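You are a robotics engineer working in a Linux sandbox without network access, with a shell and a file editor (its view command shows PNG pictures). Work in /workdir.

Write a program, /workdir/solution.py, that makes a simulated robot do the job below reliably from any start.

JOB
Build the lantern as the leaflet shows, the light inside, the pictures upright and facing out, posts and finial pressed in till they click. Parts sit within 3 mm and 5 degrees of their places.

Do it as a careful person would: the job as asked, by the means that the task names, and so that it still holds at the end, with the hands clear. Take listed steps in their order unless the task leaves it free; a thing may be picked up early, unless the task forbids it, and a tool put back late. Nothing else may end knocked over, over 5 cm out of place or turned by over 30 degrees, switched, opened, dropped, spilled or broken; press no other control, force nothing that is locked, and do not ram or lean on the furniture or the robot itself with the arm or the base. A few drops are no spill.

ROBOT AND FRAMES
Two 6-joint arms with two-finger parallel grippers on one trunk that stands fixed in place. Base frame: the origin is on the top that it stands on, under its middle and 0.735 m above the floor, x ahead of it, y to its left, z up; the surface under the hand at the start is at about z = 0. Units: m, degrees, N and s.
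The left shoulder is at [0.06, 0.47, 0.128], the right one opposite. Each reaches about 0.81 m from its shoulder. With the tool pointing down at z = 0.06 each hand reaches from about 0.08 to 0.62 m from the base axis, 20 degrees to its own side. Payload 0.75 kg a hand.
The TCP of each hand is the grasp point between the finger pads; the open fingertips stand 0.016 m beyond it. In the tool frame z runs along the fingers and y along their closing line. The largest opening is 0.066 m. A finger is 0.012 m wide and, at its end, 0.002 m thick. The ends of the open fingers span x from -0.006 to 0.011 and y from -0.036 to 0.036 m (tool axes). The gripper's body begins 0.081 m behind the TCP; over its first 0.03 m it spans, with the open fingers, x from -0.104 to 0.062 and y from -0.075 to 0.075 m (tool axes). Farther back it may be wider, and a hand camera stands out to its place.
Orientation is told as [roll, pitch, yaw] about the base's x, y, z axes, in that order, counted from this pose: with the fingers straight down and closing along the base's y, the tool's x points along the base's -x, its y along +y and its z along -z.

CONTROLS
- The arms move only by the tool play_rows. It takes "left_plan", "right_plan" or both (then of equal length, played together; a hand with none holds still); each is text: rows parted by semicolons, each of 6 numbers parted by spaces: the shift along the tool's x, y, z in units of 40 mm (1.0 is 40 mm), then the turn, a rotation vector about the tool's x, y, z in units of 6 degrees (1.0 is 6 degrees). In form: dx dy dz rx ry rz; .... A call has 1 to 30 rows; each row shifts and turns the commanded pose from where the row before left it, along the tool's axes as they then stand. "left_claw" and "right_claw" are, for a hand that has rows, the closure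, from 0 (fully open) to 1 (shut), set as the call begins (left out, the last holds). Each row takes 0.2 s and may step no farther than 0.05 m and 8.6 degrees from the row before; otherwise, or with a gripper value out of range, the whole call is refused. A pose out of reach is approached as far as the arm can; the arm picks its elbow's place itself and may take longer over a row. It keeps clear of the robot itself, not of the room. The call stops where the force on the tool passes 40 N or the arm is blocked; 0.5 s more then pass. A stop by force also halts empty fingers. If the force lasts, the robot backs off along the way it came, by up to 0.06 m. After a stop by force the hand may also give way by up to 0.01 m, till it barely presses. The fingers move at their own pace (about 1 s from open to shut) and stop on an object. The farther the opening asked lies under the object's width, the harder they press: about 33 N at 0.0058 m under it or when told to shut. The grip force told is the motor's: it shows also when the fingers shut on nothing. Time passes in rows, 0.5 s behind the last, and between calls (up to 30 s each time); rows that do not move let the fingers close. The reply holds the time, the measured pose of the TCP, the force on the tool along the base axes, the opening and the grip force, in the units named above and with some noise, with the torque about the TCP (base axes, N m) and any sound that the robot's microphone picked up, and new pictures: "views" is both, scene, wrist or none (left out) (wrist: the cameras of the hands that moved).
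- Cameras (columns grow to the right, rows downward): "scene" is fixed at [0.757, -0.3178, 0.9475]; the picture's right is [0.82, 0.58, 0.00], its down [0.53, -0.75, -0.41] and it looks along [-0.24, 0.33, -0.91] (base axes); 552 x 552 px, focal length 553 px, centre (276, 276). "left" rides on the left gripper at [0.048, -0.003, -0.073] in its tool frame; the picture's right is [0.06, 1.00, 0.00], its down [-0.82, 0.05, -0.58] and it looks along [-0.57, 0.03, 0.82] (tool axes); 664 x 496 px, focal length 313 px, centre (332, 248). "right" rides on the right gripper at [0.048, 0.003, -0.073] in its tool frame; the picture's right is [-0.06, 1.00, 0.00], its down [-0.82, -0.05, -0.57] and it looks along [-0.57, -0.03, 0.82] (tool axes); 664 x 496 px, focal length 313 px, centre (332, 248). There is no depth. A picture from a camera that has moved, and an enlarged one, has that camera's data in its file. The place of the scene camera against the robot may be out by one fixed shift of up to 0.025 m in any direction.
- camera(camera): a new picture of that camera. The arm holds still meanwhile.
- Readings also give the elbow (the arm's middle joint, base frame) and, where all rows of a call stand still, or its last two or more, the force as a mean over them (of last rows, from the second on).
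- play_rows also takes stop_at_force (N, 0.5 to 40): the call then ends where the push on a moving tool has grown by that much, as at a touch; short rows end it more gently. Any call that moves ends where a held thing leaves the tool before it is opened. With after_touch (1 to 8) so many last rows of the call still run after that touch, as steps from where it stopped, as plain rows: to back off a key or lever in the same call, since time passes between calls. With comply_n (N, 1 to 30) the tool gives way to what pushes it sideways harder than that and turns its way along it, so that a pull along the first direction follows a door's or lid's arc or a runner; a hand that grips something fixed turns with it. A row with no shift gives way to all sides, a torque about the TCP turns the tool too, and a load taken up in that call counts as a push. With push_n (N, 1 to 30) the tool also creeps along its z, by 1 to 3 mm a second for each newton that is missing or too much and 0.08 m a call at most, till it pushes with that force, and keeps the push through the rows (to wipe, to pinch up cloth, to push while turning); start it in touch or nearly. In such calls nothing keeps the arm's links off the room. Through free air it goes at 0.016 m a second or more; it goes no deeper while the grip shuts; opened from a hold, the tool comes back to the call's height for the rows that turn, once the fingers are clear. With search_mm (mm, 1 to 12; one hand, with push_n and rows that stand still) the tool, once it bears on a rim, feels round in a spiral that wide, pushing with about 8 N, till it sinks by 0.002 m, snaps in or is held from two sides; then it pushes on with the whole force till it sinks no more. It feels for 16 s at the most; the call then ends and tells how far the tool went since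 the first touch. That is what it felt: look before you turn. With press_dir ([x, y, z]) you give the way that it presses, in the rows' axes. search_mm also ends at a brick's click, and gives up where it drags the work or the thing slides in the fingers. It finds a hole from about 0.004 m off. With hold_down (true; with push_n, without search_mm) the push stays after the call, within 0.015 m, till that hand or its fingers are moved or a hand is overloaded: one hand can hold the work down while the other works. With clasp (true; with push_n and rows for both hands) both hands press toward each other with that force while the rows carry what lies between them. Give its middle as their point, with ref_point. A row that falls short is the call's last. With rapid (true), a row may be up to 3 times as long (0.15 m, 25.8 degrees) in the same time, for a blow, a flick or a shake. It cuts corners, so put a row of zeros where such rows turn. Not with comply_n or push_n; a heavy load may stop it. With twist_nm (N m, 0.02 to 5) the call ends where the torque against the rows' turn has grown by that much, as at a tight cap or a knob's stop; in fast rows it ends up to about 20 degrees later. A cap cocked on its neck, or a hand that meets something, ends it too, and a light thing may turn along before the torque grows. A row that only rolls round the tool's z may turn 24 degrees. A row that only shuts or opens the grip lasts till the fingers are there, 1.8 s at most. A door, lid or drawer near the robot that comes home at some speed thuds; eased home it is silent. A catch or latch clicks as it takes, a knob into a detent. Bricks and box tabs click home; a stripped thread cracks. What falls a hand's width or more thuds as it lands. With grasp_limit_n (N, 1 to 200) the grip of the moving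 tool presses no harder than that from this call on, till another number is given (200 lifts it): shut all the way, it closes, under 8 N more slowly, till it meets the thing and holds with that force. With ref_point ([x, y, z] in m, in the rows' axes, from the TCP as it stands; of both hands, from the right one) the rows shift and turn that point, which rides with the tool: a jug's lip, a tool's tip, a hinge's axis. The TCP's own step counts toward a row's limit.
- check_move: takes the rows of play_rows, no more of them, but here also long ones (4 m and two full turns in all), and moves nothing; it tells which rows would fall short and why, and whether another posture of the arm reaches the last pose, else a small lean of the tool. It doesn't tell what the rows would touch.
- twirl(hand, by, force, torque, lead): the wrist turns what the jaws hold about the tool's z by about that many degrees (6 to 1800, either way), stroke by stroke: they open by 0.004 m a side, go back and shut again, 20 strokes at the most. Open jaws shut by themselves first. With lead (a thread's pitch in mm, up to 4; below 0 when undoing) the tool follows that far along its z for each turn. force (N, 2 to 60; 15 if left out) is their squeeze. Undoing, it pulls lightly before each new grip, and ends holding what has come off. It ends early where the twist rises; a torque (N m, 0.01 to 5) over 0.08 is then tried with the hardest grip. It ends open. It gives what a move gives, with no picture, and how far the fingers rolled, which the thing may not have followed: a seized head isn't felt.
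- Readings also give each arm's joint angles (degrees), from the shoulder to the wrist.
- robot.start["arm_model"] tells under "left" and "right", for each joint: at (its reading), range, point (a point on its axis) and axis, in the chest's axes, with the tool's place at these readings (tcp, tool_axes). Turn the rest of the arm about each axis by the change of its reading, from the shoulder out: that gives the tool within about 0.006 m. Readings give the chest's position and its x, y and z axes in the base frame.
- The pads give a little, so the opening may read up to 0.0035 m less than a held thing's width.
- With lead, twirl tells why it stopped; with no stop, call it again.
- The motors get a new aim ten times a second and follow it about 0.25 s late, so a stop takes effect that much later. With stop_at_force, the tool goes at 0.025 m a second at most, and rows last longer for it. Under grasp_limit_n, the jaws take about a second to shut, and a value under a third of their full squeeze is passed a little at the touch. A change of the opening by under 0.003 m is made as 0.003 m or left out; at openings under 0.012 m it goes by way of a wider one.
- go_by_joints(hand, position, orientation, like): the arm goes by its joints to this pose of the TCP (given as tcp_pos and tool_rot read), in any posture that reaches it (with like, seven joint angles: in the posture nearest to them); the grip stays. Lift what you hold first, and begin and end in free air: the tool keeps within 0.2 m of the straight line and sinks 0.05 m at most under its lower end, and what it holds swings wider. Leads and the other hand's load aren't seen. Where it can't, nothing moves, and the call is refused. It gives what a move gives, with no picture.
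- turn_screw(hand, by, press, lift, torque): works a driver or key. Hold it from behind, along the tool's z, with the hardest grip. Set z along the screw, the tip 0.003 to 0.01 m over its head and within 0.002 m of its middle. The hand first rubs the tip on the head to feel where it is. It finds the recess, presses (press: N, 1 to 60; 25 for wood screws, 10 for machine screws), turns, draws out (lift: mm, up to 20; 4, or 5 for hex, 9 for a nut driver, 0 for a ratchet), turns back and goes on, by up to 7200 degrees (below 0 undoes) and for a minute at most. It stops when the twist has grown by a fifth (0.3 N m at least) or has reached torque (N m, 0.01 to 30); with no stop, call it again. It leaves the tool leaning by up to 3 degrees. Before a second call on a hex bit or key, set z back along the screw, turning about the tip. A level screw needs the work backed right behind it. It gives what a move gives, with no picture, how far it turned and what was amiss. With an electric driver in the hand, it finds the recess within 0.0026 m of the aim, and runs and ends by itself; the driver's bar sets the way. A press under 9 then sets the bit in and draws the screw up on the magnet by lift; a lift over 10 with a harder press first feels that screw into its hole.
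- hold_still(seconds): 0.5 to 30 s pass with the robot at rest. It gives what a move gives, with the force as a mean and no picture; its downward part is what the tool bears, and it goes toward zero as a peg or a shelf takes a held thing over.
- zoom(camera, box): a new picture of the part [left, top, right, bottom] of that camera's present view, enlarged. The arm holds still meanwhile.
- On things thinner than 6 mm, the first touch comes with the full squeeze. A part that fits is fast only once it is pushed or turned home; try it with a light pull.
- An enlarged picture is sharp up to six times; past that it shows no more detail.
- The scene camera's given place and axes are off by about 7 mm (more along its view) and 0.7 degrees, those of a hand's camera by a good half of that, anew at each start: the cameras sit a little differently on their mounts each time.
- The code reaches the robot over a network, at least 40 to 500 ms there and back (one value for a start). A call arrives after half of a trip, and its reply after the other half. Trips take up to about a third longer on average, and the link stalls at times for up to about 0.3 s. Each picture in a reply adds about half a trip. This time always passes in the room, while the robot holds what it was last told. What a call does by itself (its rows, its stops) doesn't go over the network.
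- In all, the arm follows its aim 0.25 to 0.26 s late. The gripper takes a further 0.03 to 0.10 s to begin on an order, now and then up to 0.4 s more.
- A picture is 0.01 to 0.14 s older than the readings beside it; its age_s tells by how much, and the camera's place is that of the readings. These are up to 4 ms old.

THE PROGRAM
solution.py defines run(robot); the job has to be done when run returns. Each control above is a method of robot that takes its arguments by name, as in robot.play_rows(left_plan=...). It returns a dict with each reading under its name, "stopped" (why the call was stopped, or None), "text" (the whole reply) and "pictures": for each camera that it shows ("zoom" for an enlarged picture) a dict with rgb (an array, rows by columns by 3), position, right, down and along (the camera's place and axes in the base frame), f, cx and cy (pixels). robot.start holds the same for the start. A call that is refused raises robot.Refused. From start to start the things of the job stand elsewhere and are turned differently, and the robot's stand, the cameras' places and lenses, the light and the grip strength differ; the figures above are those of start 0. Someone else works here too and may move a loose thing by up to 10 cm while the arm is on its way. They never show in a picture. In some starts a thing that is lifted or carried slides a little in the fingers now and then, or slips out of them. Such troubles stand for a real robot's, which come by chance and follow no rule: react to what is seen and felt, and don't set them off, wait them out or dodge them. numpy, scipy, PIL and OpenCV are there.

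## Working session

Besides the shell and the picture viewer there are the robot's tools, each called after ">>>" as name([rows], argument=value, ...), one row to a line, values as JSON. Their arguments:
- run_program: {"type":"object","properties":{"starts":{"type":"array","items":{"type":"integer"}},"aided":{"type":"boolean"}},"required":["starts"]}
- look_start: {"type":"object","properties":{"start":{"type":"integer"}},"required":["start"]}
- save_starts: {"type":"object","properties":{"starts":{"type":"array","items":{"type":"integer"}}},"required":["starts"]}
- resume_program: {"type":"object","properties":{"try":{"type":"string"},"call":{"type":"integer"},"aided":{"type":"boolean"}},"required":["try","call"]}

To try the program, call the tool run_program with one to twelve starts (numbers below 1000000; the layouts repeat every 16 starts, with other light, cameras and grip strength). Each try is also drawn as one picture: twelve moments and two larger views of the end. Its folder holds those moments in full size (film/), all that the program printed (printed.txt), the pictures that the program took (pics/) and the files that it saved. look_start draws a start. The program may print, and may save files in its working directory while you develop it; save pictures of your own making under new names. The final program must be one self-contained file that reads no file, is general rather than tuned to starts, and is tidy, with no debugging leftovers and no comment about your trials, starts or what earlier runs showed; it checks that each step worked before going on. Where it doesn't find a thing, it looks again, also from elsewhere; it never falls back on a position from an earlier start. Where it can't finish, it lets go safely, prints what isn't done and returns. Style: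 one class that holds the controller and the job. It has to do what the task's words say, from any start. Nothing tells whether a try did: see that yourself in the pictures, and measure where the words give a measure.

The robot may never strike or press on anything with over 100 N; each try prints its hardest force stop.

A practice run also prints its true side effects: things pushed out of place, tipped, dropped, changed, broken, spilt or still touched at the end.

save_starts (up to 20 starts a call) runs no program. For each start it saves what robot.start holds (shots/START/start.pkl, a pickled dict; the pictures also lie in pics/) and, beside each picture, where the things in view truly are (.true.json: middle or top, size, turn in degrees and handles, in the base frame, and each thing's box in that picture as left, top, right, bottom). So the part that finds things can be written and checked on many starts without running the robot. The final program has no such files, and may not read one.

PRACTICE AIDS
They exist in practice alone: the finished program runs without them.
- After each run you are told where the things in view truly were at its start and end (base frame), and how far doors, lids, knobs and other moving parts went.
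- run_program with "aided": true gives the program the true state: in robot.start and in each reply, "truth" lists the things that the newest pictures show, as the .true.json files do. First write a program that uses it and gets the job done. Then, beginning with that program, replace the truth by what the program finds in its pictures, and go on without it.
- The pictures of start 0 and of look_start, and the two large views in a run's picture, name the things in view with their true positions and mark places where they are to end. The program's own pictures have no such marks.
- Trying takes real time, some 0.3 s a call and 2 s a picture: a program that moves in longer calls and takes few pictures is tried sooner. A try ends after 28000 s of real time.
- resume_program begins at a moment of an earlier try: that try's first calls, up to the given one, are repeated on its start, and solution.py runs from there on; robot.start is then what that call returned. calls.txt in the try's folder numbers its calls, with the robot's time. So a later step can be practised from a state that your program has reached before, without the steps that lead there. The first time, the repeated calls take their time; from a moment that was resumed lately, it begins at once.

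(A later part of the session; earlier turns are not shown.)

```bash
cd /workdir && wc -l src/*.py && cat build.sh && cat src/a_head.py src/b_mesh.py src/c_parts.py
```

```text
   95 src/a_head.py
   78 src/b_mesh.py
  221 src/c_parts.py
  307 src/d_vision.py
  159 src/e_arm.py
  285 src/f_robot.py
  226 src/g_sight.py
  358 src/h_hand.py
   82 src/j_job.py
 1811 total
#!/bin/bash
cd /workdir; cat src/*.py > solution.py
if [ "$1" = dev ]; then python3 - <<'P'
s=open('zdev.py').read().replace("exec(open('/workdir/zexp.py').read())",open('zexp.py').read()).replace("exec(open('/workdir/dev.py').read())",open('dev.py').read())
open('solution.py','a').write(s)
P
fi
python3 -m py_compile solution.py && wc -l solution.py
"""Builds the lantern kit with two soft arms.

Every part has a small solid model. Fitting the edges of these models to the pictures tells
where the parts and the hands truly are; the arms are then steered by what is left to go.
"""
import itertools
from types import SimpleNamespace

import cv2
import numpy as np
from scipy import ndimage
from scipy.linalg import block_diag
from scipy.sparse.csgraph import dijkstra
from scipy.spatial.distance import cdist
from scipy.spatial.transform import Rotation

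MM = 0.001
DEG = np.pi / 180
HANDS = ("left", "right")
X, Y, Z = np.eye(3)
DOWN = np.diag([-1.0, 1.0, -1.0])


# ---------------------------------------------------------------- poses

def unit(v):
    return np.asarray(v, float) / max(np.linalg.norm(v), 1e-12)


def turn(vector):
    """Rotation matrix of a rotation vector."""
    return cv2.Rodrigues(np.asarray(vector, float))[0]


def turn_vector(rot):
    return Rotation.from_matrix(rot).as_rotvec()


def about_z(a):
    c, s = np.cos(a), np.sin(a)
    return np.array([[c, -s, 0], [s, c, 0], [0, 0, 1]])


def about_y(a):
    c, s = np.cos(a), np.sin(a)
    return np.array([[c, 0, s], [0, 1, 0], [-s, 0, c]])


def pose(place=(0, 0, 0), rot=None):
    out = np.eye(4)
    out[:3, 3] = place
    if rot is not None:
        out[:3, :3] = rot
    return out


def inverse(a):
    return pose(-a[:3, :3].T @ a[:3, 3], a[:3, :3].T)


def apply(a, points):
    return np.asarray(points, float) @ a[:3, :3].T + a[:3, 3]


def shifted(a, shift):
    return pose(a[:3, 3] + shift, a[:3, :3])


def nudged(a, step):
    """The pose shifted by step[:3] and turned about its own origin by step[3:]."""
    return pose(a[:3, 3] + step[:3], turn(step[3:]) @ a[:3, :3])


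def step_between(a, b):
    return np.r_[b[:3, 3] - a[:3, 3], turn_vector(b[:3, :3] @ a[:3, :3].T)]


def spread(mm, deg):
    """Covariance of a pose from its uncertainties in mm and degrees."""
    return np.diag(np.r_[np.broadcast_to(mm, 3) * MM, np.broadcast_to(deg, 3) * DEG] ** 2)


def node(name, at, mesh=None, parent=None, **more):
    """A frame in the world, with the solid that it carries; `at` is its pose in the parent."""
    return SimpleNamespace(name=name, at=at, mesh=mesh, parent=parent, **more)


def world(item):
    return item.at if item.parent is None else world(item.parent) @ item.at


def rides_on(item, other):
    return item is not None and (item is other or rides_on(item.parent, other))


# ---------------------------------------------------------------- solid models (mm)

GREEN, HOLE, WHITE, GREY, BLACK, BOARD, WOOD, GOLD, OTHER = range(9)


def ring(points, z, at=(0, 0)):
    points = np.asarray(points, float)
    return np.c_[points + at, np.full(len(points), float(z))]


def circle(radius, sides=24):
    angle = np.arange(sides) * 2 * np.pi / sides
    return radius * np.c_[np.cos(angle), np.sin(angle)]


def oblong(half_x, half_y=None, corner=0.0):
    half = np.array([half_x, half_x if half_y is None else half_y])
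    signs = np.array([(1, 1), (-1, 1), (-1, -1), (1, -1)])
    if not corner:
        return signs * half
    arc = circle(corner, 16)
    return np.array([signs[k] * (half - corner) + arc[(4 * k + i) % 16]
                     for k in range(4) for i in range(5)])


def walls(rings, tone):
    """Faces between rings; rising rings face outward, sinking ones line a pit."""
    return [(tone, [np.array([a[i - 1], a[i], b[i], b[i - 1]])])
            for a, b in zip(rings, rings[1:]) for i in range(len(a))]


def solid(rings, tone, pits=()):
    top = [rings[-1]] + [pit[0] for pit in pits]
    return walls(rings, tone) + [(tone, top), (tone, [rings[0][::-1]])]


def pit(rings, tone):
    """A chamfered mouth in green, then a shaft with a floor."""
    return walls(rings[:2], GREEN) + walls(rings[1:], tone) + [(tone, [rings[-1]])]


def lathe(profile, tone, sides=24, pits=()):
    return solid([ring(circle(r, sides), z) for r, z in profile], tone, pits)


def block(low, high, tone):
    low, high = np.array(low, float), np.array(high, float)
    outline = oblong(*(high - low)[:2] / 2)
    return solid([ring(outline, z, (low + high)[:2] / 2) for z in (low[2], high[2])], tone)


def mesh_of(faces):
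    """Indexes the faces' corners and finds each edge with the faces on its two sides."""
    index, corners, loops, normals, sides = {}, [], [], [], {}
    for number, (_, face) in enumerate(faces):
        loops.append([])
        for loop in face:
            ids = []
            for point in loop:
                key = tuple(np.round(point, 4))
                if key not in index:
                    index[key] = len(corners)
                    corners.append(point)
                ids.append(index[key])
            loops[-1].append(np.array(ids))
            for a, b in zip(ids, ids[1:] + ids[:1]):
                if a != b:
                    sides.setdefault((min(a, b), max(a, b)), []).append(number)
        normals.append(unit(np.cross(face[0], np.roll(face[0], -1, axis=0)).sum(axis=0)))
    corners, normals = np.array(corners) * MM, np.array(normals)
    pairs = np.array([(f[0], f[-1]) for f in sides.values()])
    bend = (normals[pairs[:, 0]] * normals[pairs[:, 1]]).sum(axis=1)
    return SimpleNamespace(
        corners=corners, loops=loops, normals=normals, tones=np.array([f[0] for f in faces]),
        anchors=corners[[loop[0][0] for loop in loops]], edges=np.array(list(sides)), pairs=pairs,
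        sharp=(bend < np.cos(33 * DEG)) | (pairs[:, 0] == pairs[:, 1]))




# ---------------------------------------------------------------- the kit (mm)

PITCH, POST_BODY, PANEL_SIZE, ROOF_TOP = 38.0, 80.0, (3.1, 67.2, 79.0), 37.3
CORNERS = oblong(PITCH)


def kind(faces, boxes, **more):
    """A solid to look for, with boxes (low, high, corner radius) to keep clear of."""
    boxes = np.array([np.r_[np.add(low, high) / 2, np.subtract(high, low) / 2, corner] for low, high, corner in boxes])
    return dict(mesh=mesh_of(faces), boxes=boxes.reshape(-1, 7) * MM, **more)


def column(half, low, high, corner=0.0):
    return (-half, -half, low), (half, half, high), corner


def board_kind():
    wood = solid([ring(oblong(149.8, 299.5), z) for z in (-11, -3.5)], WOOD)
    return kind(wood + [(BOARD, [ring(oblong(146.5, 297), 0)])], [((-150, -300, -11), (150, 300, 0), 0)])


def base_kind():
    sockets = [[ring(oblong(h), z, at) for h, z in ((5.38, 0), (4.17, -1.6), (4.17, -11))] for at in CORNERS]
    recess = [ring(circle(r, 32), z) for r, z in ((24, 0), (22.5, -1.3), (22.5, -10))]
    body = [ring(oblong(h, corner=c), z) for h, c, z in ((52, 6, -18), (52, 6, -10.01), (50, 4, -10), (50, 4, 0))]
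    faces = solid(body, GREEN, sockets + [recess]) + pit(recess, GREEN)
    return kind(faces + [face for socket in sockets for face in pit(socket, HOLE)], [column(52, -18, 0, 6)],
                radius=0.09, middle=Z * 20 * MM)


def post_kind():
    def section(half):
        side = np.array([(8, -half), (4, -half), (4, half), (8, half), (8, 8)])
        return np.vstack([side @ turn(Z * k * np.pi / 2)[:2, :2].T for k in range(4)])

    body = solid([ring(section(h), z) for h, z in ((1.85, 0), (1.85, POST_BODY - 3.1), (3.35, POST_BODY))], GREEN)
    pin = lathe([(3.1, POST_BODY), (3.1, POST_BODY + 5), (1.5, POST_BODY + 7)], GREEN, 16)
    tenon = solid([ring(oblong(h), z) for h, z in ((2.8, -9), (4, -7.5), (4, 0))], GREEN)
    return kind(body + pin + tenon, [column(8, 0, POST_BODY), column(3.5, -9, POST_BODY + 7)],
                entry=0.009, width=0.016, turns=4, tone=GREEN, patch=(0.02, 0.0016), radius=0.05,
                middle=Z * 40 * MM, rests=[(90, 8, range(0, 360, 30))])


def roof_kind():
    holes = [[ring(circle(3.6, 12), z, at) for z in (5, 0)] for at in CORNERS]
    plate = solid([ring(oblong(52, corner=6), z) for z in (0, 5)], GREEN, holes)
    cap = solid([ring(oblong(31), 5), ring(oblong(14), 22)], GREEN)
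    bore = [ring(circle(r, 16), ROOF_TOP - depth) for r, depth in ((5, 0), (4.1, 1.3), (4.1, 11))]
    neck = lathe([(12, 22), (12, ROOF_TOP)], GREEN, pits=[bore])
    faces = plate + cap + neck + pit(bore, HOLE) + [face for hole in holes for face in walls(hole, HOLE)]
    return kind(faces, [column(52, 0, 5, 6), column(27, 5, 12), column(21, 12, 17), column(15, 17, 22),
                        column(12, 22, ROOF_TOP, 12)],
                entry=0.007, width=0.024, turns=4, tone=GREEN, patch=(0.022, 0.011), radius=0.075, middle=Z * 10 * MM, rests=[(0, 10, (0, 30, 60))])


def puck_kind():
    faces = lathe([(22, 0), (22, 22.4)], WHITE, 32) + lathe([(9.1, 22.4), (7.8, 28), (4.6, 32)], GOLD, 16)
    return kind(faces, [column(22, 0, 22.4, 22), column(9, 22.4, 34, 9)],
                entry=0.01, width=0.044, turns=48, tone=GOLD, patch=(0.036, 2.5e-4), radius=0.03, middle=Z * 28 * MM, rests=[(0, 28, (0,)), (22, 31, range(0, 360, 90))])


def finial_kind():
    profile = [(2.6, -9), (3.9, -7.5), (3.9, 0), (9, 0), (9, 10), (7, 13), (4, 13.2), (6.7, 15.6),
               (7.8, 19.6), (6, 24.6), (1, 27)]
    return kind(lathe(profile, GOLD, 16), [column(4, -9, 0, 4), column(9, 0, 13, 9), column(7.5, 13, 26, 7.5)],
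                entry=0.009, width=0.018, turns=48, tone=GOLD, patch=(0.016, 4e-4), radius=0.02, middle=Z * 10 * MM, rests=[(92, 9, range(0, 360, 30))])


def block_kind(size, tone, corner=0.0, **more):
    x, y, z = size
    return kind(solid([ring(oblong(x / 2, y / 2, corner), level) for level in (0, z)], tone),
                [((-x / 2, -y / 2, 0), (x / 2, y / 2, z), corner)], **more)


KINDS = dict(board=board_kind(), base=base_kind(), post=post_kind(), roof=roof_kind(), puck=puck_kind(),
             finial=finial_kind(), panel=block_kind(PANEL_SIZE, WHITE, entry=0.08, width=0.003, turns=1, radius=0.05, middle=Z * 40 * MM),
             holder=block_kind((24, 24, 11), GREY, 2),
             rack=block_kind((10.2, 75, 14), BLACK), 
             leaflet=kind(block((-4, -205, 0), (0, 205, 310), WHITE), [((-50, -212, 0), (4, 212, 315), 0)]))

# Places on the board, from the middle of its top.
POST_HOLDERS = [(x, y) for y in (-125, -195) for x in (7, 85)]
PANEL_RACKS = [(x, y) for y in (128.1, 230.3) for x in (0, 85)]
FINIAL_HOLDER = (-95, 130)
BOARD_TOP = 11 * MM


def thing(name, at, parent=None, tracked=True):
    return node(name, at, parent=parent, tracked=tracked, masks=True, cov=spread(0.3, 0.3), lost=False, seated=False, **KINDS[name])


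def doubt(part, mm, deg):
    """Covariance of a part's pose, in its parent's axes. A round part is never turned about its own axis."""
    cov, axis = spread(mm, deg), np.r_[0, 0, 0, part.at[:3, 2]]
    keep = np.eye(6) - 0.99 * np.outer(axis, axis) * (part.name in ("puck", "finial"))
    return keep @ cov @ keep


# ---------------------------------------------------------------- the gripper (mm, tool frame)

PINCH = np.array([3.5, 0, 12]) * MM
WIDEST, OPENING, RELEASE = 0.066, 0.016, 0.012
BACK, LIFT, HOVER, SLIDE = 0.04, 0.035, 0.024, 0.03
HEADROOM = 0.04
PLAIN, DETOUR = 7, 2.5
# How far a part may have slid (mm) and turned (degrees) in the fingers, in the order tried.
SLIDES = [((1, 0.4, 1), (1, 2, 1)), ((5, 0.4, 5), (1, 10, 5)), ((5, 1, 5), (12, 20, 12))]
CLICKING = ("post", "finial")
# Depth of a panel's leading corner in its groove (mm), its shift toward the other post (mm), and its slant (degrees).
PANEL_ENTRY = [(-4, 1.2, 5), (-2, 1.2, 5), (0, 1.2, 5), (1.5, 1, 5), (3, 0, 5), (4, -1, 5), (5.5, -1.8, 5),
               (7, -2.2, 5), (9, -2.2, 4), (11, -1.8, 3), (13, -1, 2)]


def pinch(point, bearing, tilt, roll=0):
    """The tool's pose on a part when it pinches a point; a positive tilt has the camera on top."""
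    rot = about_z(bearing * DEG) @ turn(X * roll * DEG) @ about_y(tilt * DEG) @ DOWN
    return pose(np.multiply(point, MM) - rot @ PINCH, rot)


def leaning(tilt):
    return (tilt / 50) ** 2 + np.clip(-tilt / 30, 0, 1)


# (dislike, tool pose on the part)
GRIPS = dict(
    puck=[(leaning(tilt) + abs(roll) / 4, pinch((0, 0, 19), 0, tilt, roll))
          for tilt in range(-65, 66, 5) for roll in (0, -12, 12)]
    + [(leaning(tilt) + 7, pinch((0, 0, 23), bearing, tilt, roll))
       for tilt in range(-60, 61, 2) if abs(tilt) > 30 for bearing in (0, 2.5, 5) for roll in (-9, 9)],
    post=[(leaning(tilt), pinch((0, 0, 66), 0, tilt)) for tilt in range(-120, 121, 10)],
    roof=[(leaning(tilt), pinch((0, 0, 31), bearing, tilt))
          for tilt in range(-50, 51, 10) for bearing in range(0, 90, 15)],
    finial=[(leaning(tilt) / 2, pinch((0, 0, 9), 0, tilt)) for tilt in range(-140, 141, 10)]
    + [(leaning(tilt) / 2 + abs(roll) / 6, pinch((0, 0, 5), 0, tilt, roll))
       for tilt in range(-150, 151, 10) for roll in (-30, -15, 15, 30)],
    panel=[((slant / 70) ** 2 + abs(y) / 60 + 0.3 * (side * (square + slant) < 0), pinch((0, y, z), 90 * side, side * (square + slant)))
           for y, z, square in ((0, 69, 0), (20, 69, 15), (-20, 69, -15), (24, 42, 90), (-24, 42, -90), (0, 10, 180))
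           for slant in range(-75, 76, 15) for side in (1, -1)])


def finger_section(back):
    """Low x, high x, inner y and outer y of a finger that far back from its tip."""
    x0, x1 = -1.35 - 0.372 * min(back, 68), 8.65 + 0.198 * min(back, 68) + np.interp(back, (28, 42, 70), (0, 8, 3))
    return x0, x1, min(0.104 * back, 7), min(1.1 + 0.446 * back, 26)


def finger_mesh(side, backs):
    rings = []
    for back in backs:
        x0, x1, y0, y1 = finger_section(back)
        rings.append(ring([(x1, y1 * side), (x0, y1 * side), (x0, y0 * side), (x1, y0 * side)][::side], 16 - back))
    return mesh_of(solid(rings, BLACK))


def finger_balls():
    balls = []
    for back in (1, 4, 8, 13, 19, 26, 34, 43, 53, 64, 77, 90):
        x0, x1, y0, y1 = finger_section(back)
        radius = (y1 - y0) / 2 + 0.3
        balls += [(x, (y0 + y1) / 2, 16 - back, radius) for x in np.linspace(x0 + radius, x1 - radius, 3)]
    return np.array(balls) * MM


FINGER_BALLS = finger_balls()
PALM_BALLS = MM * np.array(
    [(x, y, -92, 13) for x in (-10, 10) for y in np.linspace(-54, 54, 7)]
    + [(x, y, z, 7) for x in (-16, 0, 16) for y in (-69, 69) for z in (-87, -98)]
    + [(x, y, z, 16) for x, z in ((-96, -111), (-78, -119)) for y in (-9, 9)]
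    + [(51, 0, -79, 13), (34, 0, -88, 10), (-55, 0, -122, 16), (-32, 0, -122, 20),
       (0, 0, -125, 30), (0, 0, -160, 31), (0, 0, -200, 38)])
PALM = mesh_of(block((-23, -75, -104), (23, 75, -81), BLACK) + block((-110, -22, -134), (-45, 22, -96), BLACK)
               + block((-45, -25, -225), (28, 25, -104), BLACK))
LENS = mesh_of(block((30, -9, -90), (62, 9, -69), BLACK))
FOREARM = mesh_of(block((-30, -30, -20), (30, 30, 300), BLACK))


def finger_pair(gap):
    finger = FINGER_BALLS + (0, gap / 2, 0, 0)
    return finger, finger * (1, -1, 1, 1)


def hand_balls(gap):
    """Balls (x, y, z, radius) that fill the gripper."""
    return np.vstack([*finger_pair(gap), PALM_BALLS])


def part_balls(part):
    """Points on the edges of a part's boxes, as balls without a radius."""
    points = []
    for box in part.boxes:
        half = box[3:6] - 0.3 * box[6] * (X + Y)
        steps = [np.linspace(-h, h, 2 + int(h / 0.012)) for h in half]
        points += [(*(box[:3] + p), 0) for p in itertools.product(*steps) if np.isclose(np.abs(p), half).sum() > 1]
    return np.array(points)


def placed(at, balls):
    return np.c_[apply(at, balls[:, :3]), balls[:, 3]]


def boxes_of(things):
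    """The things' boxes in the world: axes, middles, half sizes and corner radii."""
    rows = [(world(t)[:3, :3], apply(world(t), box[:3]), box[3:6], box[6]) for t in things for box in t.boxes]
    return [np.array(v) for v in zip(*rows)]


def gaps(balls, boxes, table=True):
    """How far each ball is from the nearest box or the table."""
    axes, middles, halves, corners = boxes
    local = balls[:, :3] @ np.hstack(axes) - np.einsum("bi,bij->bj", middles, axes).ravel()
    beyond = np.abs(local.reshape(len(balls), -1, 3)) - halves
    x, y, z = beyond[..., 0] + corners, beyond[..., 1] + corners, beyond[..., 2]
    flat = np.hypot(np.maximum(x, 0), np.maximum(y, 0)) + np.minimum(np.maximum(x, y), 0) - corners
    apart = np.hypot(np.maximum(flat, 0), np.maximum(z, 0)) + np.minimum(np.maximum(flat, z), 0)
    return np.minimum(apart.min(axis=1), balls[:, 2] if table else np.inf) - balls[:, 3]


def gap_between(a, b):
    return (cdist(a[:, :3], b[:, :3]) - a[:, 3:] - b[:, 3]).min()
```

```bash
cd /workdir && cat src/d_vision.py src/e_arm.py
```

```text
# ---------------------------------------------------------------- fitting models to pictures

NEAR = 0.01
#                 green hole white grey black board wood gold other
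BRIGHTNESS = np.array([3, 0, 7, 6, 1, 3, 5, 4, 3])


def hues(rgb):
    """How green, golden and wood-coloured each colour is, from 0 to 1."""
    r, g, b = rgb[..., 0], rgb[..., 1], rgb[..., 2]
    green = np.clip(((g - np.maximum(r, b)) / (g + 12) - 0.08) / 0.1, 0, 1)
    warm = (r - b) / (r + 12)
    return green, np.clip((warm - 0.5) / 0.14, 0, 1), np.clip((warm - 0.24) / 0.1, 0, 1)


def view_of(picture, camera):
    rgb = cv2.GaussianBlur(picture["rgb"].astype(np.float32), (0, 0), 0.8)
    return SimpleNamespace(camera=camera, rgb=rgb, f=picture["f"], size=rgb.shape[1::-1],
                           centre=np.array([picture["cx"], picture["cy"]]) - 0.5)


def pixels(view, local):
    return view.centre + view.f * local[..., :2] / np.maximum(local[..., 2:], NEAR / 2)


def project(view, points):
    return pixels(view, apply(inverse(world(view.camera)), points))


def frustum(view):
    """Planes (a, b, c, d) in the camera's frame that are positive inside the picture."""
    (cx, cy), (w, h), f = view.centre, view.size, view.f
    return np.array([(0, 0, 1, -NEAR), (f, 0, cx + 2, 0), (-f, 0, w + 1 - cx, 0),
                     (0, f, cy + 2, 0), (0, -f, h + 1 - cy, 0)])


def clipped(loop, planes):
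    for plane in planes:
        level = loop @ plane[:3] + plane[3]
        if len(loop) == 0 or level.min() >= 0:
            continue
        kept = []
        for i in range(len(loop)):
            if (level[i - 1] < 0) != (level[i] < 0):
                kept.append(loop[i - 1] + (loop[i] - loop[i - 1]) * level[i - 1] / (level[i - 1] - level[i]))
            if level[i] >= 0:
                kept.append(loop[i])
        loop = np.array(kept).reshape(-1, 3)
    return loop


def render(view, bodies):
    """Which face of which body each pixel shows. The last face stands for the background."""
    w, h = view.size
    nearness = np.zeros((h, w), np.float32)
    shown = np.full((h, w), -1, np.int32)
    us = ((np.arange(w) - view.centre[0]) / view.f).astype(np.float32)
    vs = ((np.arange(h) - view.centre[1]) / view.f).astype(np.float32)[:, None]
    eye, bounds = inverse(world(view.camera)), frustum(view)
    table, seen = [], []
    for number, body in enumerate(bodies):
        mesh, at = body.mesh, eye @ world(body)
        corners = apply(at, mesh.corners)
        outside = corners @ bounds[:, :3].T + bounds[:, 3] < 0
        if outside.all(axis=0).any():
            continue
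        normals = mesh.normals @ at[:3, :3].T
        offsets = (normals * apply(at, mesh.anchors)).sum(axis=1)
        seen.append((number, corners, offsets < 0))
        spots, astray = pixels(view, corners), outside.any(axis=1)
        for face in np.flatnonzero(offsets < -1e-6):
            ids = mesh.loops[face]
            if astray[ids[0]].any():
                if outside[ids[0]].all(axis=0).any():
                    continue
                loops = [pixels(view, clipped(corners[i], bounds)) for i in ids]
                loops = [loop for loop in loops if len(loop) > 2]
                if not loops:
                    continue
            else:
                loops = [spots[i] for i in ids]
            x0, y0 = np.maximum(loops[0].min(axis=0), 0).astype(int)
            x1, y1 = np.minimum(loops[0].max(axis=0) + 2, (w, h)).astype(int)
            if x1 <= x0 or y1 <= y0:
                continue
            mask = np.zeros((y1 - y0, x1 - x0), np.uint8)
            cv2.fillPoly(mask, [((loop - (x0, y0)) * 16).astype(np.int32) for loop in loops], 1, shift=4)
            plane = (normals[face] / offsets[face]).astype(np.float32)
            near = plane[0] * us[x0:x1] + plane[2] + plane[1] * vs[y0:y1]
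            near = np.minimum(near, 1 / max(corners[ids[0], 2].min(), NEAR))
            front = (mask > 0) & (near > nearness[y0:y1, x0:x1])
            nearness[y0:y1, x0:x1][front] = near[front]
            shown[y0:y1, x0:x1][front] = len(table)
            table.append((number, mesh.tones[face], *plane))
    table = np.array(table + [(-1, OTHER, 0, 0, 1e-3)])
    return SimpleNamespace(face=shown, body=table[:, 0].astype(int), tone=table[:, 1].astype(int),
                           plane=table[:, 2:], seen=seen)


def edge_samples(view, bodies, gap=7):
    """Points on the model edges that should show, with the tones on their two sides."""
    drawn, bounds, parts = render(view, bodies), frustum(view), []
    for number, corners, front in drawn.seen:
        mesh = bodies[number].mesh
        if not bodies[number].tracked:
            continue
        facing = front[mesh.pairs].sum(axis=1)
        ids = np.flatnonzero((facing == 1) | ((facing == 2) & mesh.sharp))
        a, b = corners[mesh.edges[ids, 0]], corners[mesh.edges[ids, 1]]
        la, lb = (c @ bounds[:, :3].T + bounds[:, 3] for c in (a, b))
        cut = la / np.where(la == lb, 1, la - lb)
        t0, t1 = np.where(la < 0, cut, 0).max(axis=1), np.where(lb < 0, cut, 1).min(axis=1)
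        inside = (t1 > t0) & ~((la < 0) & (lb < 0)).any(axis=1)
        ids, a, b, t0, t1 = (v[inside] for v in (ids, a, b, t0, t1))
        first, last = a + (b - a) * t0[:, None], a + (b - a) * t1[:, None]
        run = pixels(view, last) - pixels(view, first)
        length = np.linalg.norm(run, axis=1)
        count = np.where(length > 1.5, np.clip(np.round(length / gap), 1, 40), 0).astype(int)
        of = np.repeat(np.arange(len(ids)), count)
        share = (np.arange(len(of)) - np.repeat(np.cumsum(count) - count, count) + 0.5) / count[of]
        share = share * first[of, 2] / (share * first[of, 2] + (1 - share) * last[of, 2])
        parts.append((np.full(len(of), number), ids[of], t0[of] + share * (t1 - t0)[of],
                      first[of] + share[:, None] * (last - first)[of],
                      run[of][:, ::-1] * (1, -1) / length[of, None], np.minimum(length / gap, 1)[of]))
    if not parts:
        return None
    body, edge, share, local, normal, weight = (np.concatenate(v) for v in zip(*parts))
    spot = pixels(view, local)
    keep = ((spot > 4) & (spot < np.array(view.size) - 5)).all(axis=1)

    def face_at(offset):
        u, v = np.clip(np.round(spot + offset * normal), 0, np.array(view.size) - 1).astype(int).T
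        return drawn.face[v, u]

    faces = np.c_[face_at(-2), face_at(2)]
    owner, tone, planes = drawn.body[faces], drawn.tone[faces], drawn.plane[faces]
    depth = local[:, 2:] / np.maximum((planes * local[:, None]).sum(axis=2), 1e-6)
    own = owner == body[:, None]
    ahead = local[:, 2:] - depth
    keep &= own.any(axis=1) & (ahead < np.where(own, 4 * MM, 1.5 * MM)).all(axis=1)
    keep &= (own & (np.abs(ahead) < 4 * MM)).any(axis=1)
    bend = (planes[:, 0] * planes[:, 1]).sum(axis=1) / np.linalg.norm(planes, axis=2).prod(axis=1)
    alike = tone[:, 0] == tone[:, 1]
    keep &= ~alike | (bend < 0.85) | (np.abs(ahead).max(axis=1) > 5 * MM)
    keep &= ~(alike & np.isin(tone[:, 0], (HOLE, BLACK, GOLD, WOOD)))
    masked = np.array([not b.tracked and b.masks for b in bodies] + [False])
    for offset in (-7, 7):
        near = face_at(offset)
        keep &= ~(masked[drawn.body[near]] & ((drawn.plane[near] * local).sum(axis=1) > 1))
    if not keep.any():
        return None
    point = apply(world(view.camera), local)
    for number in np.unique(body):
        point[body == number] = apply(inverse(world(bodies[number])), point[body == number])
    return SimpleNamespace(view=view, bodies=bodies, body=body[keep], edge=edge[keep], share=share[keep],
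                           point=point[keep], spot=spot[keep], normal=normal[keep], tone=tone[keep],
                           weight=(weight * np.where(alike, 0.4, 1))[keep], scale=view.f / local[keep, 2])


def scan(found, reach):
    """Scores, along each sample's normal, how much the picture looks like its edge."""
    steps = np.arange(-reach - 3, reach + 4, dtype=np.float32)
    along = found.normal[:, ::-1] * (1, -1)
    colour = 0
    for side in (-1.5, 0, 1.5):
        grid = ((found.spot + side * along)[:, None] + steps[:, None] * found.normal[:, None]).astype(np.float32)
        colour = colour + cv2.remap(found.view.rgb, grid[..., 0], grid[..., 1], cv2.INTER_LINEAR,
                                    borderMode=cv2.BORDER_REPLICATE) / 3
    slope = np.linalg.norm(colour[:, 2:] - colour[:, :-2], axis=2)
    low, mid, high = slope[:, 1:-3], slope[:, 2:-2], slope[:, 3:-1]
    peak = (mid >= low) & (mid > high)
    found.offset = steps[3:-3] + np.where(peak, (high - low) / np.maximum(2 * (2 * mid - low - high), 1e-6), 0)
    green, gold, wood = hues(colour)
    light, plain = colour.mean(axis=2), (1 - green) * (1 - wood)
    dark = np.clip((75 - light) / 25, 0, 1)
    match = np.stack([np.maximum(green, np.clip((22 - light) / 10, 0, 1)), np.clip((110 - light) / 25, 0, 1),
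                      np.maximum(plain, 0.5 * (1 - green) * (1 - gold)), plain,
                      np.maximum(plain * np.clip((125 - light) / 25, 0, 1), dark * (1 - green)), plain,
                      np.maximum(wood * (1 - 0.6 * gold), 0.3 * plain), np.maximum(gold, 0.5 * wood), 1 + 0 * plain])
    rows = np.arange(len(light))
    (a, b), before, after = found.tone.T, slice(None, -6), slice(6, None)
    score = peak * mid / (mid + 0.12 * light[:, 3:-3] + 4) * (mid > 3.5)
    score = score * match[a, rows, before] * match[b, rows, after]
    for this, other, part in ((a, b, before), (b, a, after)):
        vague = (this == OTHER) & np.isin(other, (GREEN, GOLD))
        score[vague] *= 1 - 0.8 * match[other, rows, part][vague]
    rise = (BRIGHTNESS[b] - BRIGHTNESS[a]) * ((found.tone != OTHER).all(axis=1) | (found.tone == BLACK).any(axis=1))
    coloured = np.isin(found.tone, (GREEN, GOLD, WOOD)).any(axis=1) & ~(found.tone == HOLE).any(axis=1)
    wrong = (light[:, after] - light[:, before]) * rise[:, None] < 0
    score = score * np.where(wrong & ~coloured[:, None], np.where((found.tone == WHITE).any(axis=1), 0.5, 0.1)[:, None], 1)
    found.score = score.astype(np.float32)
    return found


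def linearised(found, free):
    """How far each sample has moved along its normal, and how the free frames would move it."""
    view, points = found.view, np.empty_like(found.point)
    signs = np.zeros((len(points), len(free)))
    for number in np.unique(found.body):
        body, mine = found.bodies[number], found.body == number
        points[mine] = apply(world(body), found.point[mine])
        signs[mine] = [int(rides_on(body, item)) - int(rides_on(view.camera, item)) for item in free]
    camera = world(view.camera)
    local = apply(inverse(camera), points)
    moved = ((pixels(view, local) - found.spot) * found.normal).sum(axis=1)
    pull = np.c_[found.normal, -(found.normal * local[:, :2]).sum(axis=1) / local[:, 2]]
    pull = (pull * view.f / local[:, 2:]) @ camera[:3, :3].T
    columns = []
    for k, item in enumerate(free):
        axes = np.eye(3) if item.parent is None else world(item.parent)[:3, :3]
        lever = np.cross(points - world(item)[:3, 3], pull)
        columns.append(signs[:, k:k + 1] * np.c_[pull @ axes, lever @ axes])
    return moved, np.hstack(columns)


def coarse(views, bodies, item, cov, seed=0, most=110):
    """Searches the uncertain range of one frame for the pose at which most edges agree."""
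    root, dice, tables = np.linalg.cholesky(cov), np.random.default_rng(seed), []
    for view in views:
        found = edge_samples(view, bodies, gap=10)
        if found is None:
            continue
        rates = linearised(found, [item])[1] @ root
        sway = np.linalg.norm(rates, axis=1)
        use = (sway > 1e-6) & ((found.tone[:, 0] != found.tone[:, 1]) | (found.tone[:, 0] == WHITE))
        if use.any():
            reach = int(np.clip(3 * np.percentile(sway[use], 90), 8, most))
            score = np.pad(scan(found, reach).score[use], ((0, 0), (most - reach + 12,) * 2))
            tables.append((rates[use], score * found.weight[use, None], np.maximum(found.scale[use] * MM / 4, 1)))
    if not tables:
        return
    rates, score, coarseness = (np.concatenate(v) for v in zip(*tables))
    pick = dice.permutation(len(rates))[:500]
    rates, score = rates[pick].astype(np.float32), score[pick]
    sway, rows = np.sqrt((rates ** 2).sum(axis=1).mean()), np.arange(len(pick))[:, None]
    best, size, count = np.zeros((1, 6)), 1.3, 4000
    while True:
        blur = max(1.5, 0.22 * sway * size)
        soft = np.zeros_like(score)
        for width, share in ((blur * 1.6, 0.35), (blur, 0.35), (blur * 0.5, 0.3)):
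            soft += share * ndimage.maximum_filter1d(score, 2 * int(width) + 1, axis=1)
        tries = np.vstack([best, best[dice.integers(len(best), size=count)] + size * dice.normal(size=(count, 6))])
        columns = np.clip(rates @ tries.T.astype(np.float32) + most + 12.5, 0, score.shape[1] - 1).astype(np.int16)
        merit = soft[rows, columns].sum(axis=0)
        merit = merit / max(merit.max(), 1e-6) - 0.003 * (tries ** 2).sum(axis=1)
        best = tries[np.argsort(-merit)[:25]]
        if blur <= 1.5:
            break
        size, count = size * 0.5, 2000
    item.at = nudged(item.at, root @ best[0])


def fit(views, bodies, priors, reaches=(12, 6)):
    """Moves the frames in priors, a list of (frame, expected pose, covariance), onto the pictures."""
    free = [item for item, _, _ in priors]
    stiff = np.zeros((6 * len(free),) * 2)
    for k, (_, _, cov) in enumerate(priors):
        stiff[6 * k:6 * k + 6, 6 * k:6 * k + 6] = np.linalg.inv(cov)
    normal, scans = stiff, []
    for reach in reaches:
        scans = [scan(s, reach + 2) for s in (edge_samples(view, bodies) for view in views) if s is not None]
        for width in np.geomspace(reach / 2, max(1.0, reach / 6), 6):
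            normal = stiff.copy()
            pull = stiff @ np.concatenate([step_between(item.at, mean) for item, mean, _ in priors])
            for found in scans:
                moved, rates = linearised(found, free)
                slack = np.hypot(width, 0.15 * MM * found.scale)
                miss = found.offset - moved[:, None]
                merit = found.score / (1 + (miss / slack[:, None]) ** 2) ** 2
                rows, best = np.arange(len(miss)), merit.argmax(axis=1)
                found.miss, found.merit = miss[rows, best], merit[rows, best]
                found.hit = (found.score[rows, best] > 0.12) & (np.abs(found.miss) < np.hypot(1.6, 0.45 * MM * found.scale))
                weight = found.weight * found.merit / (1 + (0.3 * MM * found.scale) ** 2)
                normal += rates.T @ (rates * weight[:, None])
                pull += rates.T @ (weight * found.miss)
            for item, step in zip(free, np.linalg.solve(normal, pull).reshape(-1, 6)):
                item.at = nudged(item.at, step)
    return SimpleNamespace(scans=scans, free=free, cov=np.linalg.inv(normal))


def support(result, wanted, view=None):
    """The share of the wanted bodies' outline that the pictures bear out, and its length."""
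    hits = total = 0.0
    for found in result.scans:
        if view is None or found.view is view:
            mine = np.array([any(b is w for w in wanted) for b in found.bodies])[found.body]
            mine &= found.tone[:, 0] != found.tone[:, 1]
            hits += found.weight[mine & found.hit].sum()
            total += found.weight[mine].sum()
    return hits / max(total, 1e-6), total




def lock_on(views, bodies, item, wanted, enough=0.8):
    """Searches for one frame, ever more widely, till the views bear the wanted bodies out."""
    expected, tries = item.at, []
    for seed, (afresh, wider) in enumerate(((True, 1), (False, 0.5), (True, 3), (False, 1), (True, 6), (False, 0.5))):
        item.at = expected if afresh else max(tries, key=lambda t: t[0])[2]
        coarse(views, bodies, item, item.cov * wider, seed)
        share, length = support(fit(views, bodies, [(item, expected, item.cov * 2)], (8,)), wanted)
        off = step_between(expected, item.at)
        tries.append((share * min(length / 15, 1) - 0.003 * off @ np.linalg.solve(item.cov, off), share, item.at))
        if share > enough and length > 15:
            break
    _, share, item.at = max(tries, key=lambda t: t[0])
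    return share
# ---------------------------------------------------------------- the arm

UPPER, CRANK, FORE, HAND = np.hypot(0.3, 0.06), np.arctan2(0.06, 0.3), 0.3, 0.2
LOWEST = np.array([-100, -60, 27, -140, 18, -168]) * DEG
HIGHEST = np.array([100, 67, 150, 140, 121, 168]) * DEG
LEVER = np.array([0.6, 0.6, 0.45, 0.22, 0.22, 0.1])
STIFFNESS = np.array([43, 265, 227, 78, 37, 10.4])
FRICTION = np.array([0.25, 0.7, 0.45, 0.15, 0.17, 0.28]) * DEG
RUN_UP = np.array([0.45, 0.4, 0.6, 1.0, 1.0, 1.0]) * DEG


def chain(shoulder, q):
    """The tool's pose, and a point and the direction of each joint's axis."""
    swing = about_z(q[0])
    fore = swing @ about_y(q[1] + q[2])
    elbow = shoulder + UPPER * swing @ about_y(q[1] + CRANK)[:, 2]
    wrist = elbow + FORE * fore[:, 2]
    rolled = fore @ about_z(q[3])
    rot = rolled @ about_y(q[4]) @ about_z(q[5])
    points = np.array([shoulder, shoulder, elbow, wrist, wrist, wrist])
    axes = np.array([Z, swing[:, 1], swing[:, 1], fore[:, 2], rolled[:, 1], rot[:, 2]])
    return pose(wrist + HAND * rot[:, 2], rot), points, axes


def jacobian(shoulder, q):
    tool, points, axes = chain(shoulder, q)
    return np.c_[np.cross(axes, tool[:3, 3] - points), axes].T


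def joints_for(shoulder, tool, near=None):
    """Joint angles for a tool pose, elbow up; beyond reach the arm is simply stretched."""
    wrist = tool[:3, 3] - HAND * tool[:3, 2] - shoulder
    bend = np.arccos(np.clip((wrist @ wrist - UPPER ** 2 - FORE ** 2) / (2 * UPPER * FORE), -1, 1))
    lean = np.arctan2(np.hypot(*wrist[:2]), wrist[2]) - np.arctan2(FORE * np.sin(bend), UPPER + FORE * np.cos(bend))
    swing = np.arctan2(wrist[1], wrist[0])
    m = (about_z(swing) @ about_y(lean + bend)).T @ tool[:3, :3]
    q = np.array([swing, lean - CRANK, bend + CRANK, np.arctan2(m[1, 2], m[0, 2]),
                  np.arccos(np.clip(m[2, 2], -1, 1)), np.arctan2(m[2, 1], -m[2, 0])])
    return q if near is None else near + (q - near + np.pi) % (2 * np.pi) - np.pi


def in_range(q, margin=0.0):
    return bool((q > LOWEST + margin).all() and (q < HIGHEST - margin).all())


def weight_levers(shoulder, q):
    """The moment of the arm's own weight about each joint, in N m."""
    tool, points, axes = chain(shoulder, q)
    places = np.array([(points[1] + points[2]) / 2, (points[2] + points[3]) / 2,
                       apply(tool, (-0.01, 0, -0.12))])
    loads = np.array([0.72, 0.62, 0.52])[:, None] * -9.8 * Z
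    first = (0, 0, 1, 2, 2, 2)
    return np.array([axes[j] @ np.cross(places[first[j]:] - points[j], loads[first[j]:]).sum(axis=0)
                     for j in range(6)])


def row_text(poses):
    rows = []
    for a, b in zip(poses, poses[1:]):
        step = inverse(a) @ b
        rows.append(" ".join("%.5f" % v for v in np.r_[step[:3, 3] / 0.04, turn_vector(step[:3, :3]) / (6 * DEG)]))
    return ";".join(rows)




def arm_balls(shoulder, q, balls):
    """The hand's balls and some along the two links, in the world."""
    tool, points, _ = chain(shoulder, q)
    shares = np.linspace(0, 1, 6)[1:, None]
    links = np.vstack([points[1] + shares * (points[2] - points[1]), points[2] + shares * (points[3] - points[2])])
    return np.vstack([placed(tool, balls), np.c_[links, np.full(len(links), 0.037)]])


def span(a, b):
    """About how far the hand goes between two sets of joint angles."""
    return np.linalg.norm((b - a) * LEVER)


# ---------------------------------------------------------------- learning an arm's errors

def nearness(a, b, width):
    return np.exp(-0.5 * cdist(a * LEVER, b * LEVER, "sqeuclidean") / width ** 2)


def posture(shoulder, q, mileage):
    """The ways in which the true tool pose may differ from the read one: everywhere, nearby, by play."""
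    rates, whole = jacobian(shoulder, q), np.eye(6)
    whole[:3, 3:] = np.cross(np.eye(3), chain(shoulder, q)[0][:3, 3] - shoulder)
    return SimpleNamespace(
        q=q, mileage=mileage,
        everywhere=np.c_[whole @ np.sqrt(spread(12, 0.7)), rates * 1.5 * DEG,
                         rates * weight_levers(shoulder, q) * 0.2 * DEG],
        nearby=np.c_[rates * 0.6 * DEG, np.sqrt(spread(1.5, 0.3))],
        play=np.c_[rates * 0.1 * DEG, np.sqrt(spread(0.3, 0.05))])


def stacked(postures):
    return SimpleNamespace(**{key: np.vstack([getattr(p, key) for p in postures]) for key in vars(postures[0])})


def kinship(a, b):
    """Covariance between the reading errors at two stacks of postures."""
    each = np.ones((6, 6))
    return (a.everywhere @ b.everywhere.T + a.nearby @ b.nearby.T * np.kron(nearness(a.q, b.q, 0.15), each)
            + a.play @ b.play.T * np.kron(np.exp(-np.abs(a.mileage - b.mileage.T) / 0.01), each))


def error_model(sights):
    """Regression over sights: (posture, error seen there, its covariance)."""
    postures, errors, noises = zip(*sights)
    postures = stacked(postures)
    weights = np.linalg.inv(kinship(postures, postures) + block_diag(*noises))
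    return SimpleNamespace(postures=postures, weights=weights, gains=weights @ np.concatenate(errors))


def reading_error(model, at):
    """The step from the read tool pose to the true one, and its covariance."""
    at = stacked([at])
    if model is None:
        return np.zeros(6), kinship(at, at)
    kin = kinship(at, model.postures)
    return kin @ model.gains, kinship(at, at) - kin @ model.weights @ kin.T


def leads(shoulder, seen, qs, sides):
    """How far each joint's aim has to lead its angle, at rest after moving to these sides.

    seen holds earlier (angles, sides, leads); a side of 0 marks a joint that told nothing.
    """
    count = len(seen)
    angles = np.array([s[0] for s in seen] + list(qs))
    signs = np.array([s[1] for s in seen] + list(sides))
    sag = np.array([weight_levers(shoulder, q) for q in angles]) / STIFFNESS
    result = signs * FRICTION - sag
    close, closest = (nearness(angles, angles[:count], width) for width in (0.15, 0.015))
    for j in range(6):
        use = np.flatnonzero(signs[:count, j])
        if len(use):
            side, load = signs[:, j], sag[:, j] / DEG
            terms = np.c_[0.3 + 0 * side, 0.4 * load, 0.25 * side, 0.2 * side * np.abs(load)]
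            alike = np.outer(side, side[use])
            kin = (terms @ terms[use].T + close[:, use] * (0.12 ** 2 + 0.08 ** 2 * alike)
                   + closest[:, use] * 0.08 ** 2 * (1 + alike))
            missed = np.array([seen[k][2][j] for k in use]) - result[use, j]
            result[count:, j] += kin[count:] @ np.linalg.solve(kin[use] + 0.1 ** 2 * np.eye(len(use)), missed)
    return result[count:]


def eased(count):
    """Shares of a way that starts and ends slowly, in steps of at most 1 / count."""
    steps = np.r_[0.3, 0.7, np.ones(max(int(np.ceil(count - 2.1)), 0)), 0.7, 0.3, 0.1]
    return np.cumsum(steps) / steps.sum()


def strain(q):
    """How awkward a posture is."""
    bend, wrist = (q[2] - CRANK) / DEG, q[4] / DEG
    return (max(50 - bend, 0) / 20) ** 2 + (max(45 - wrist, 0) / 20) ** 2 + (max(abs(q[3]) / DEG - 70, 0) / 40) ** 2
```

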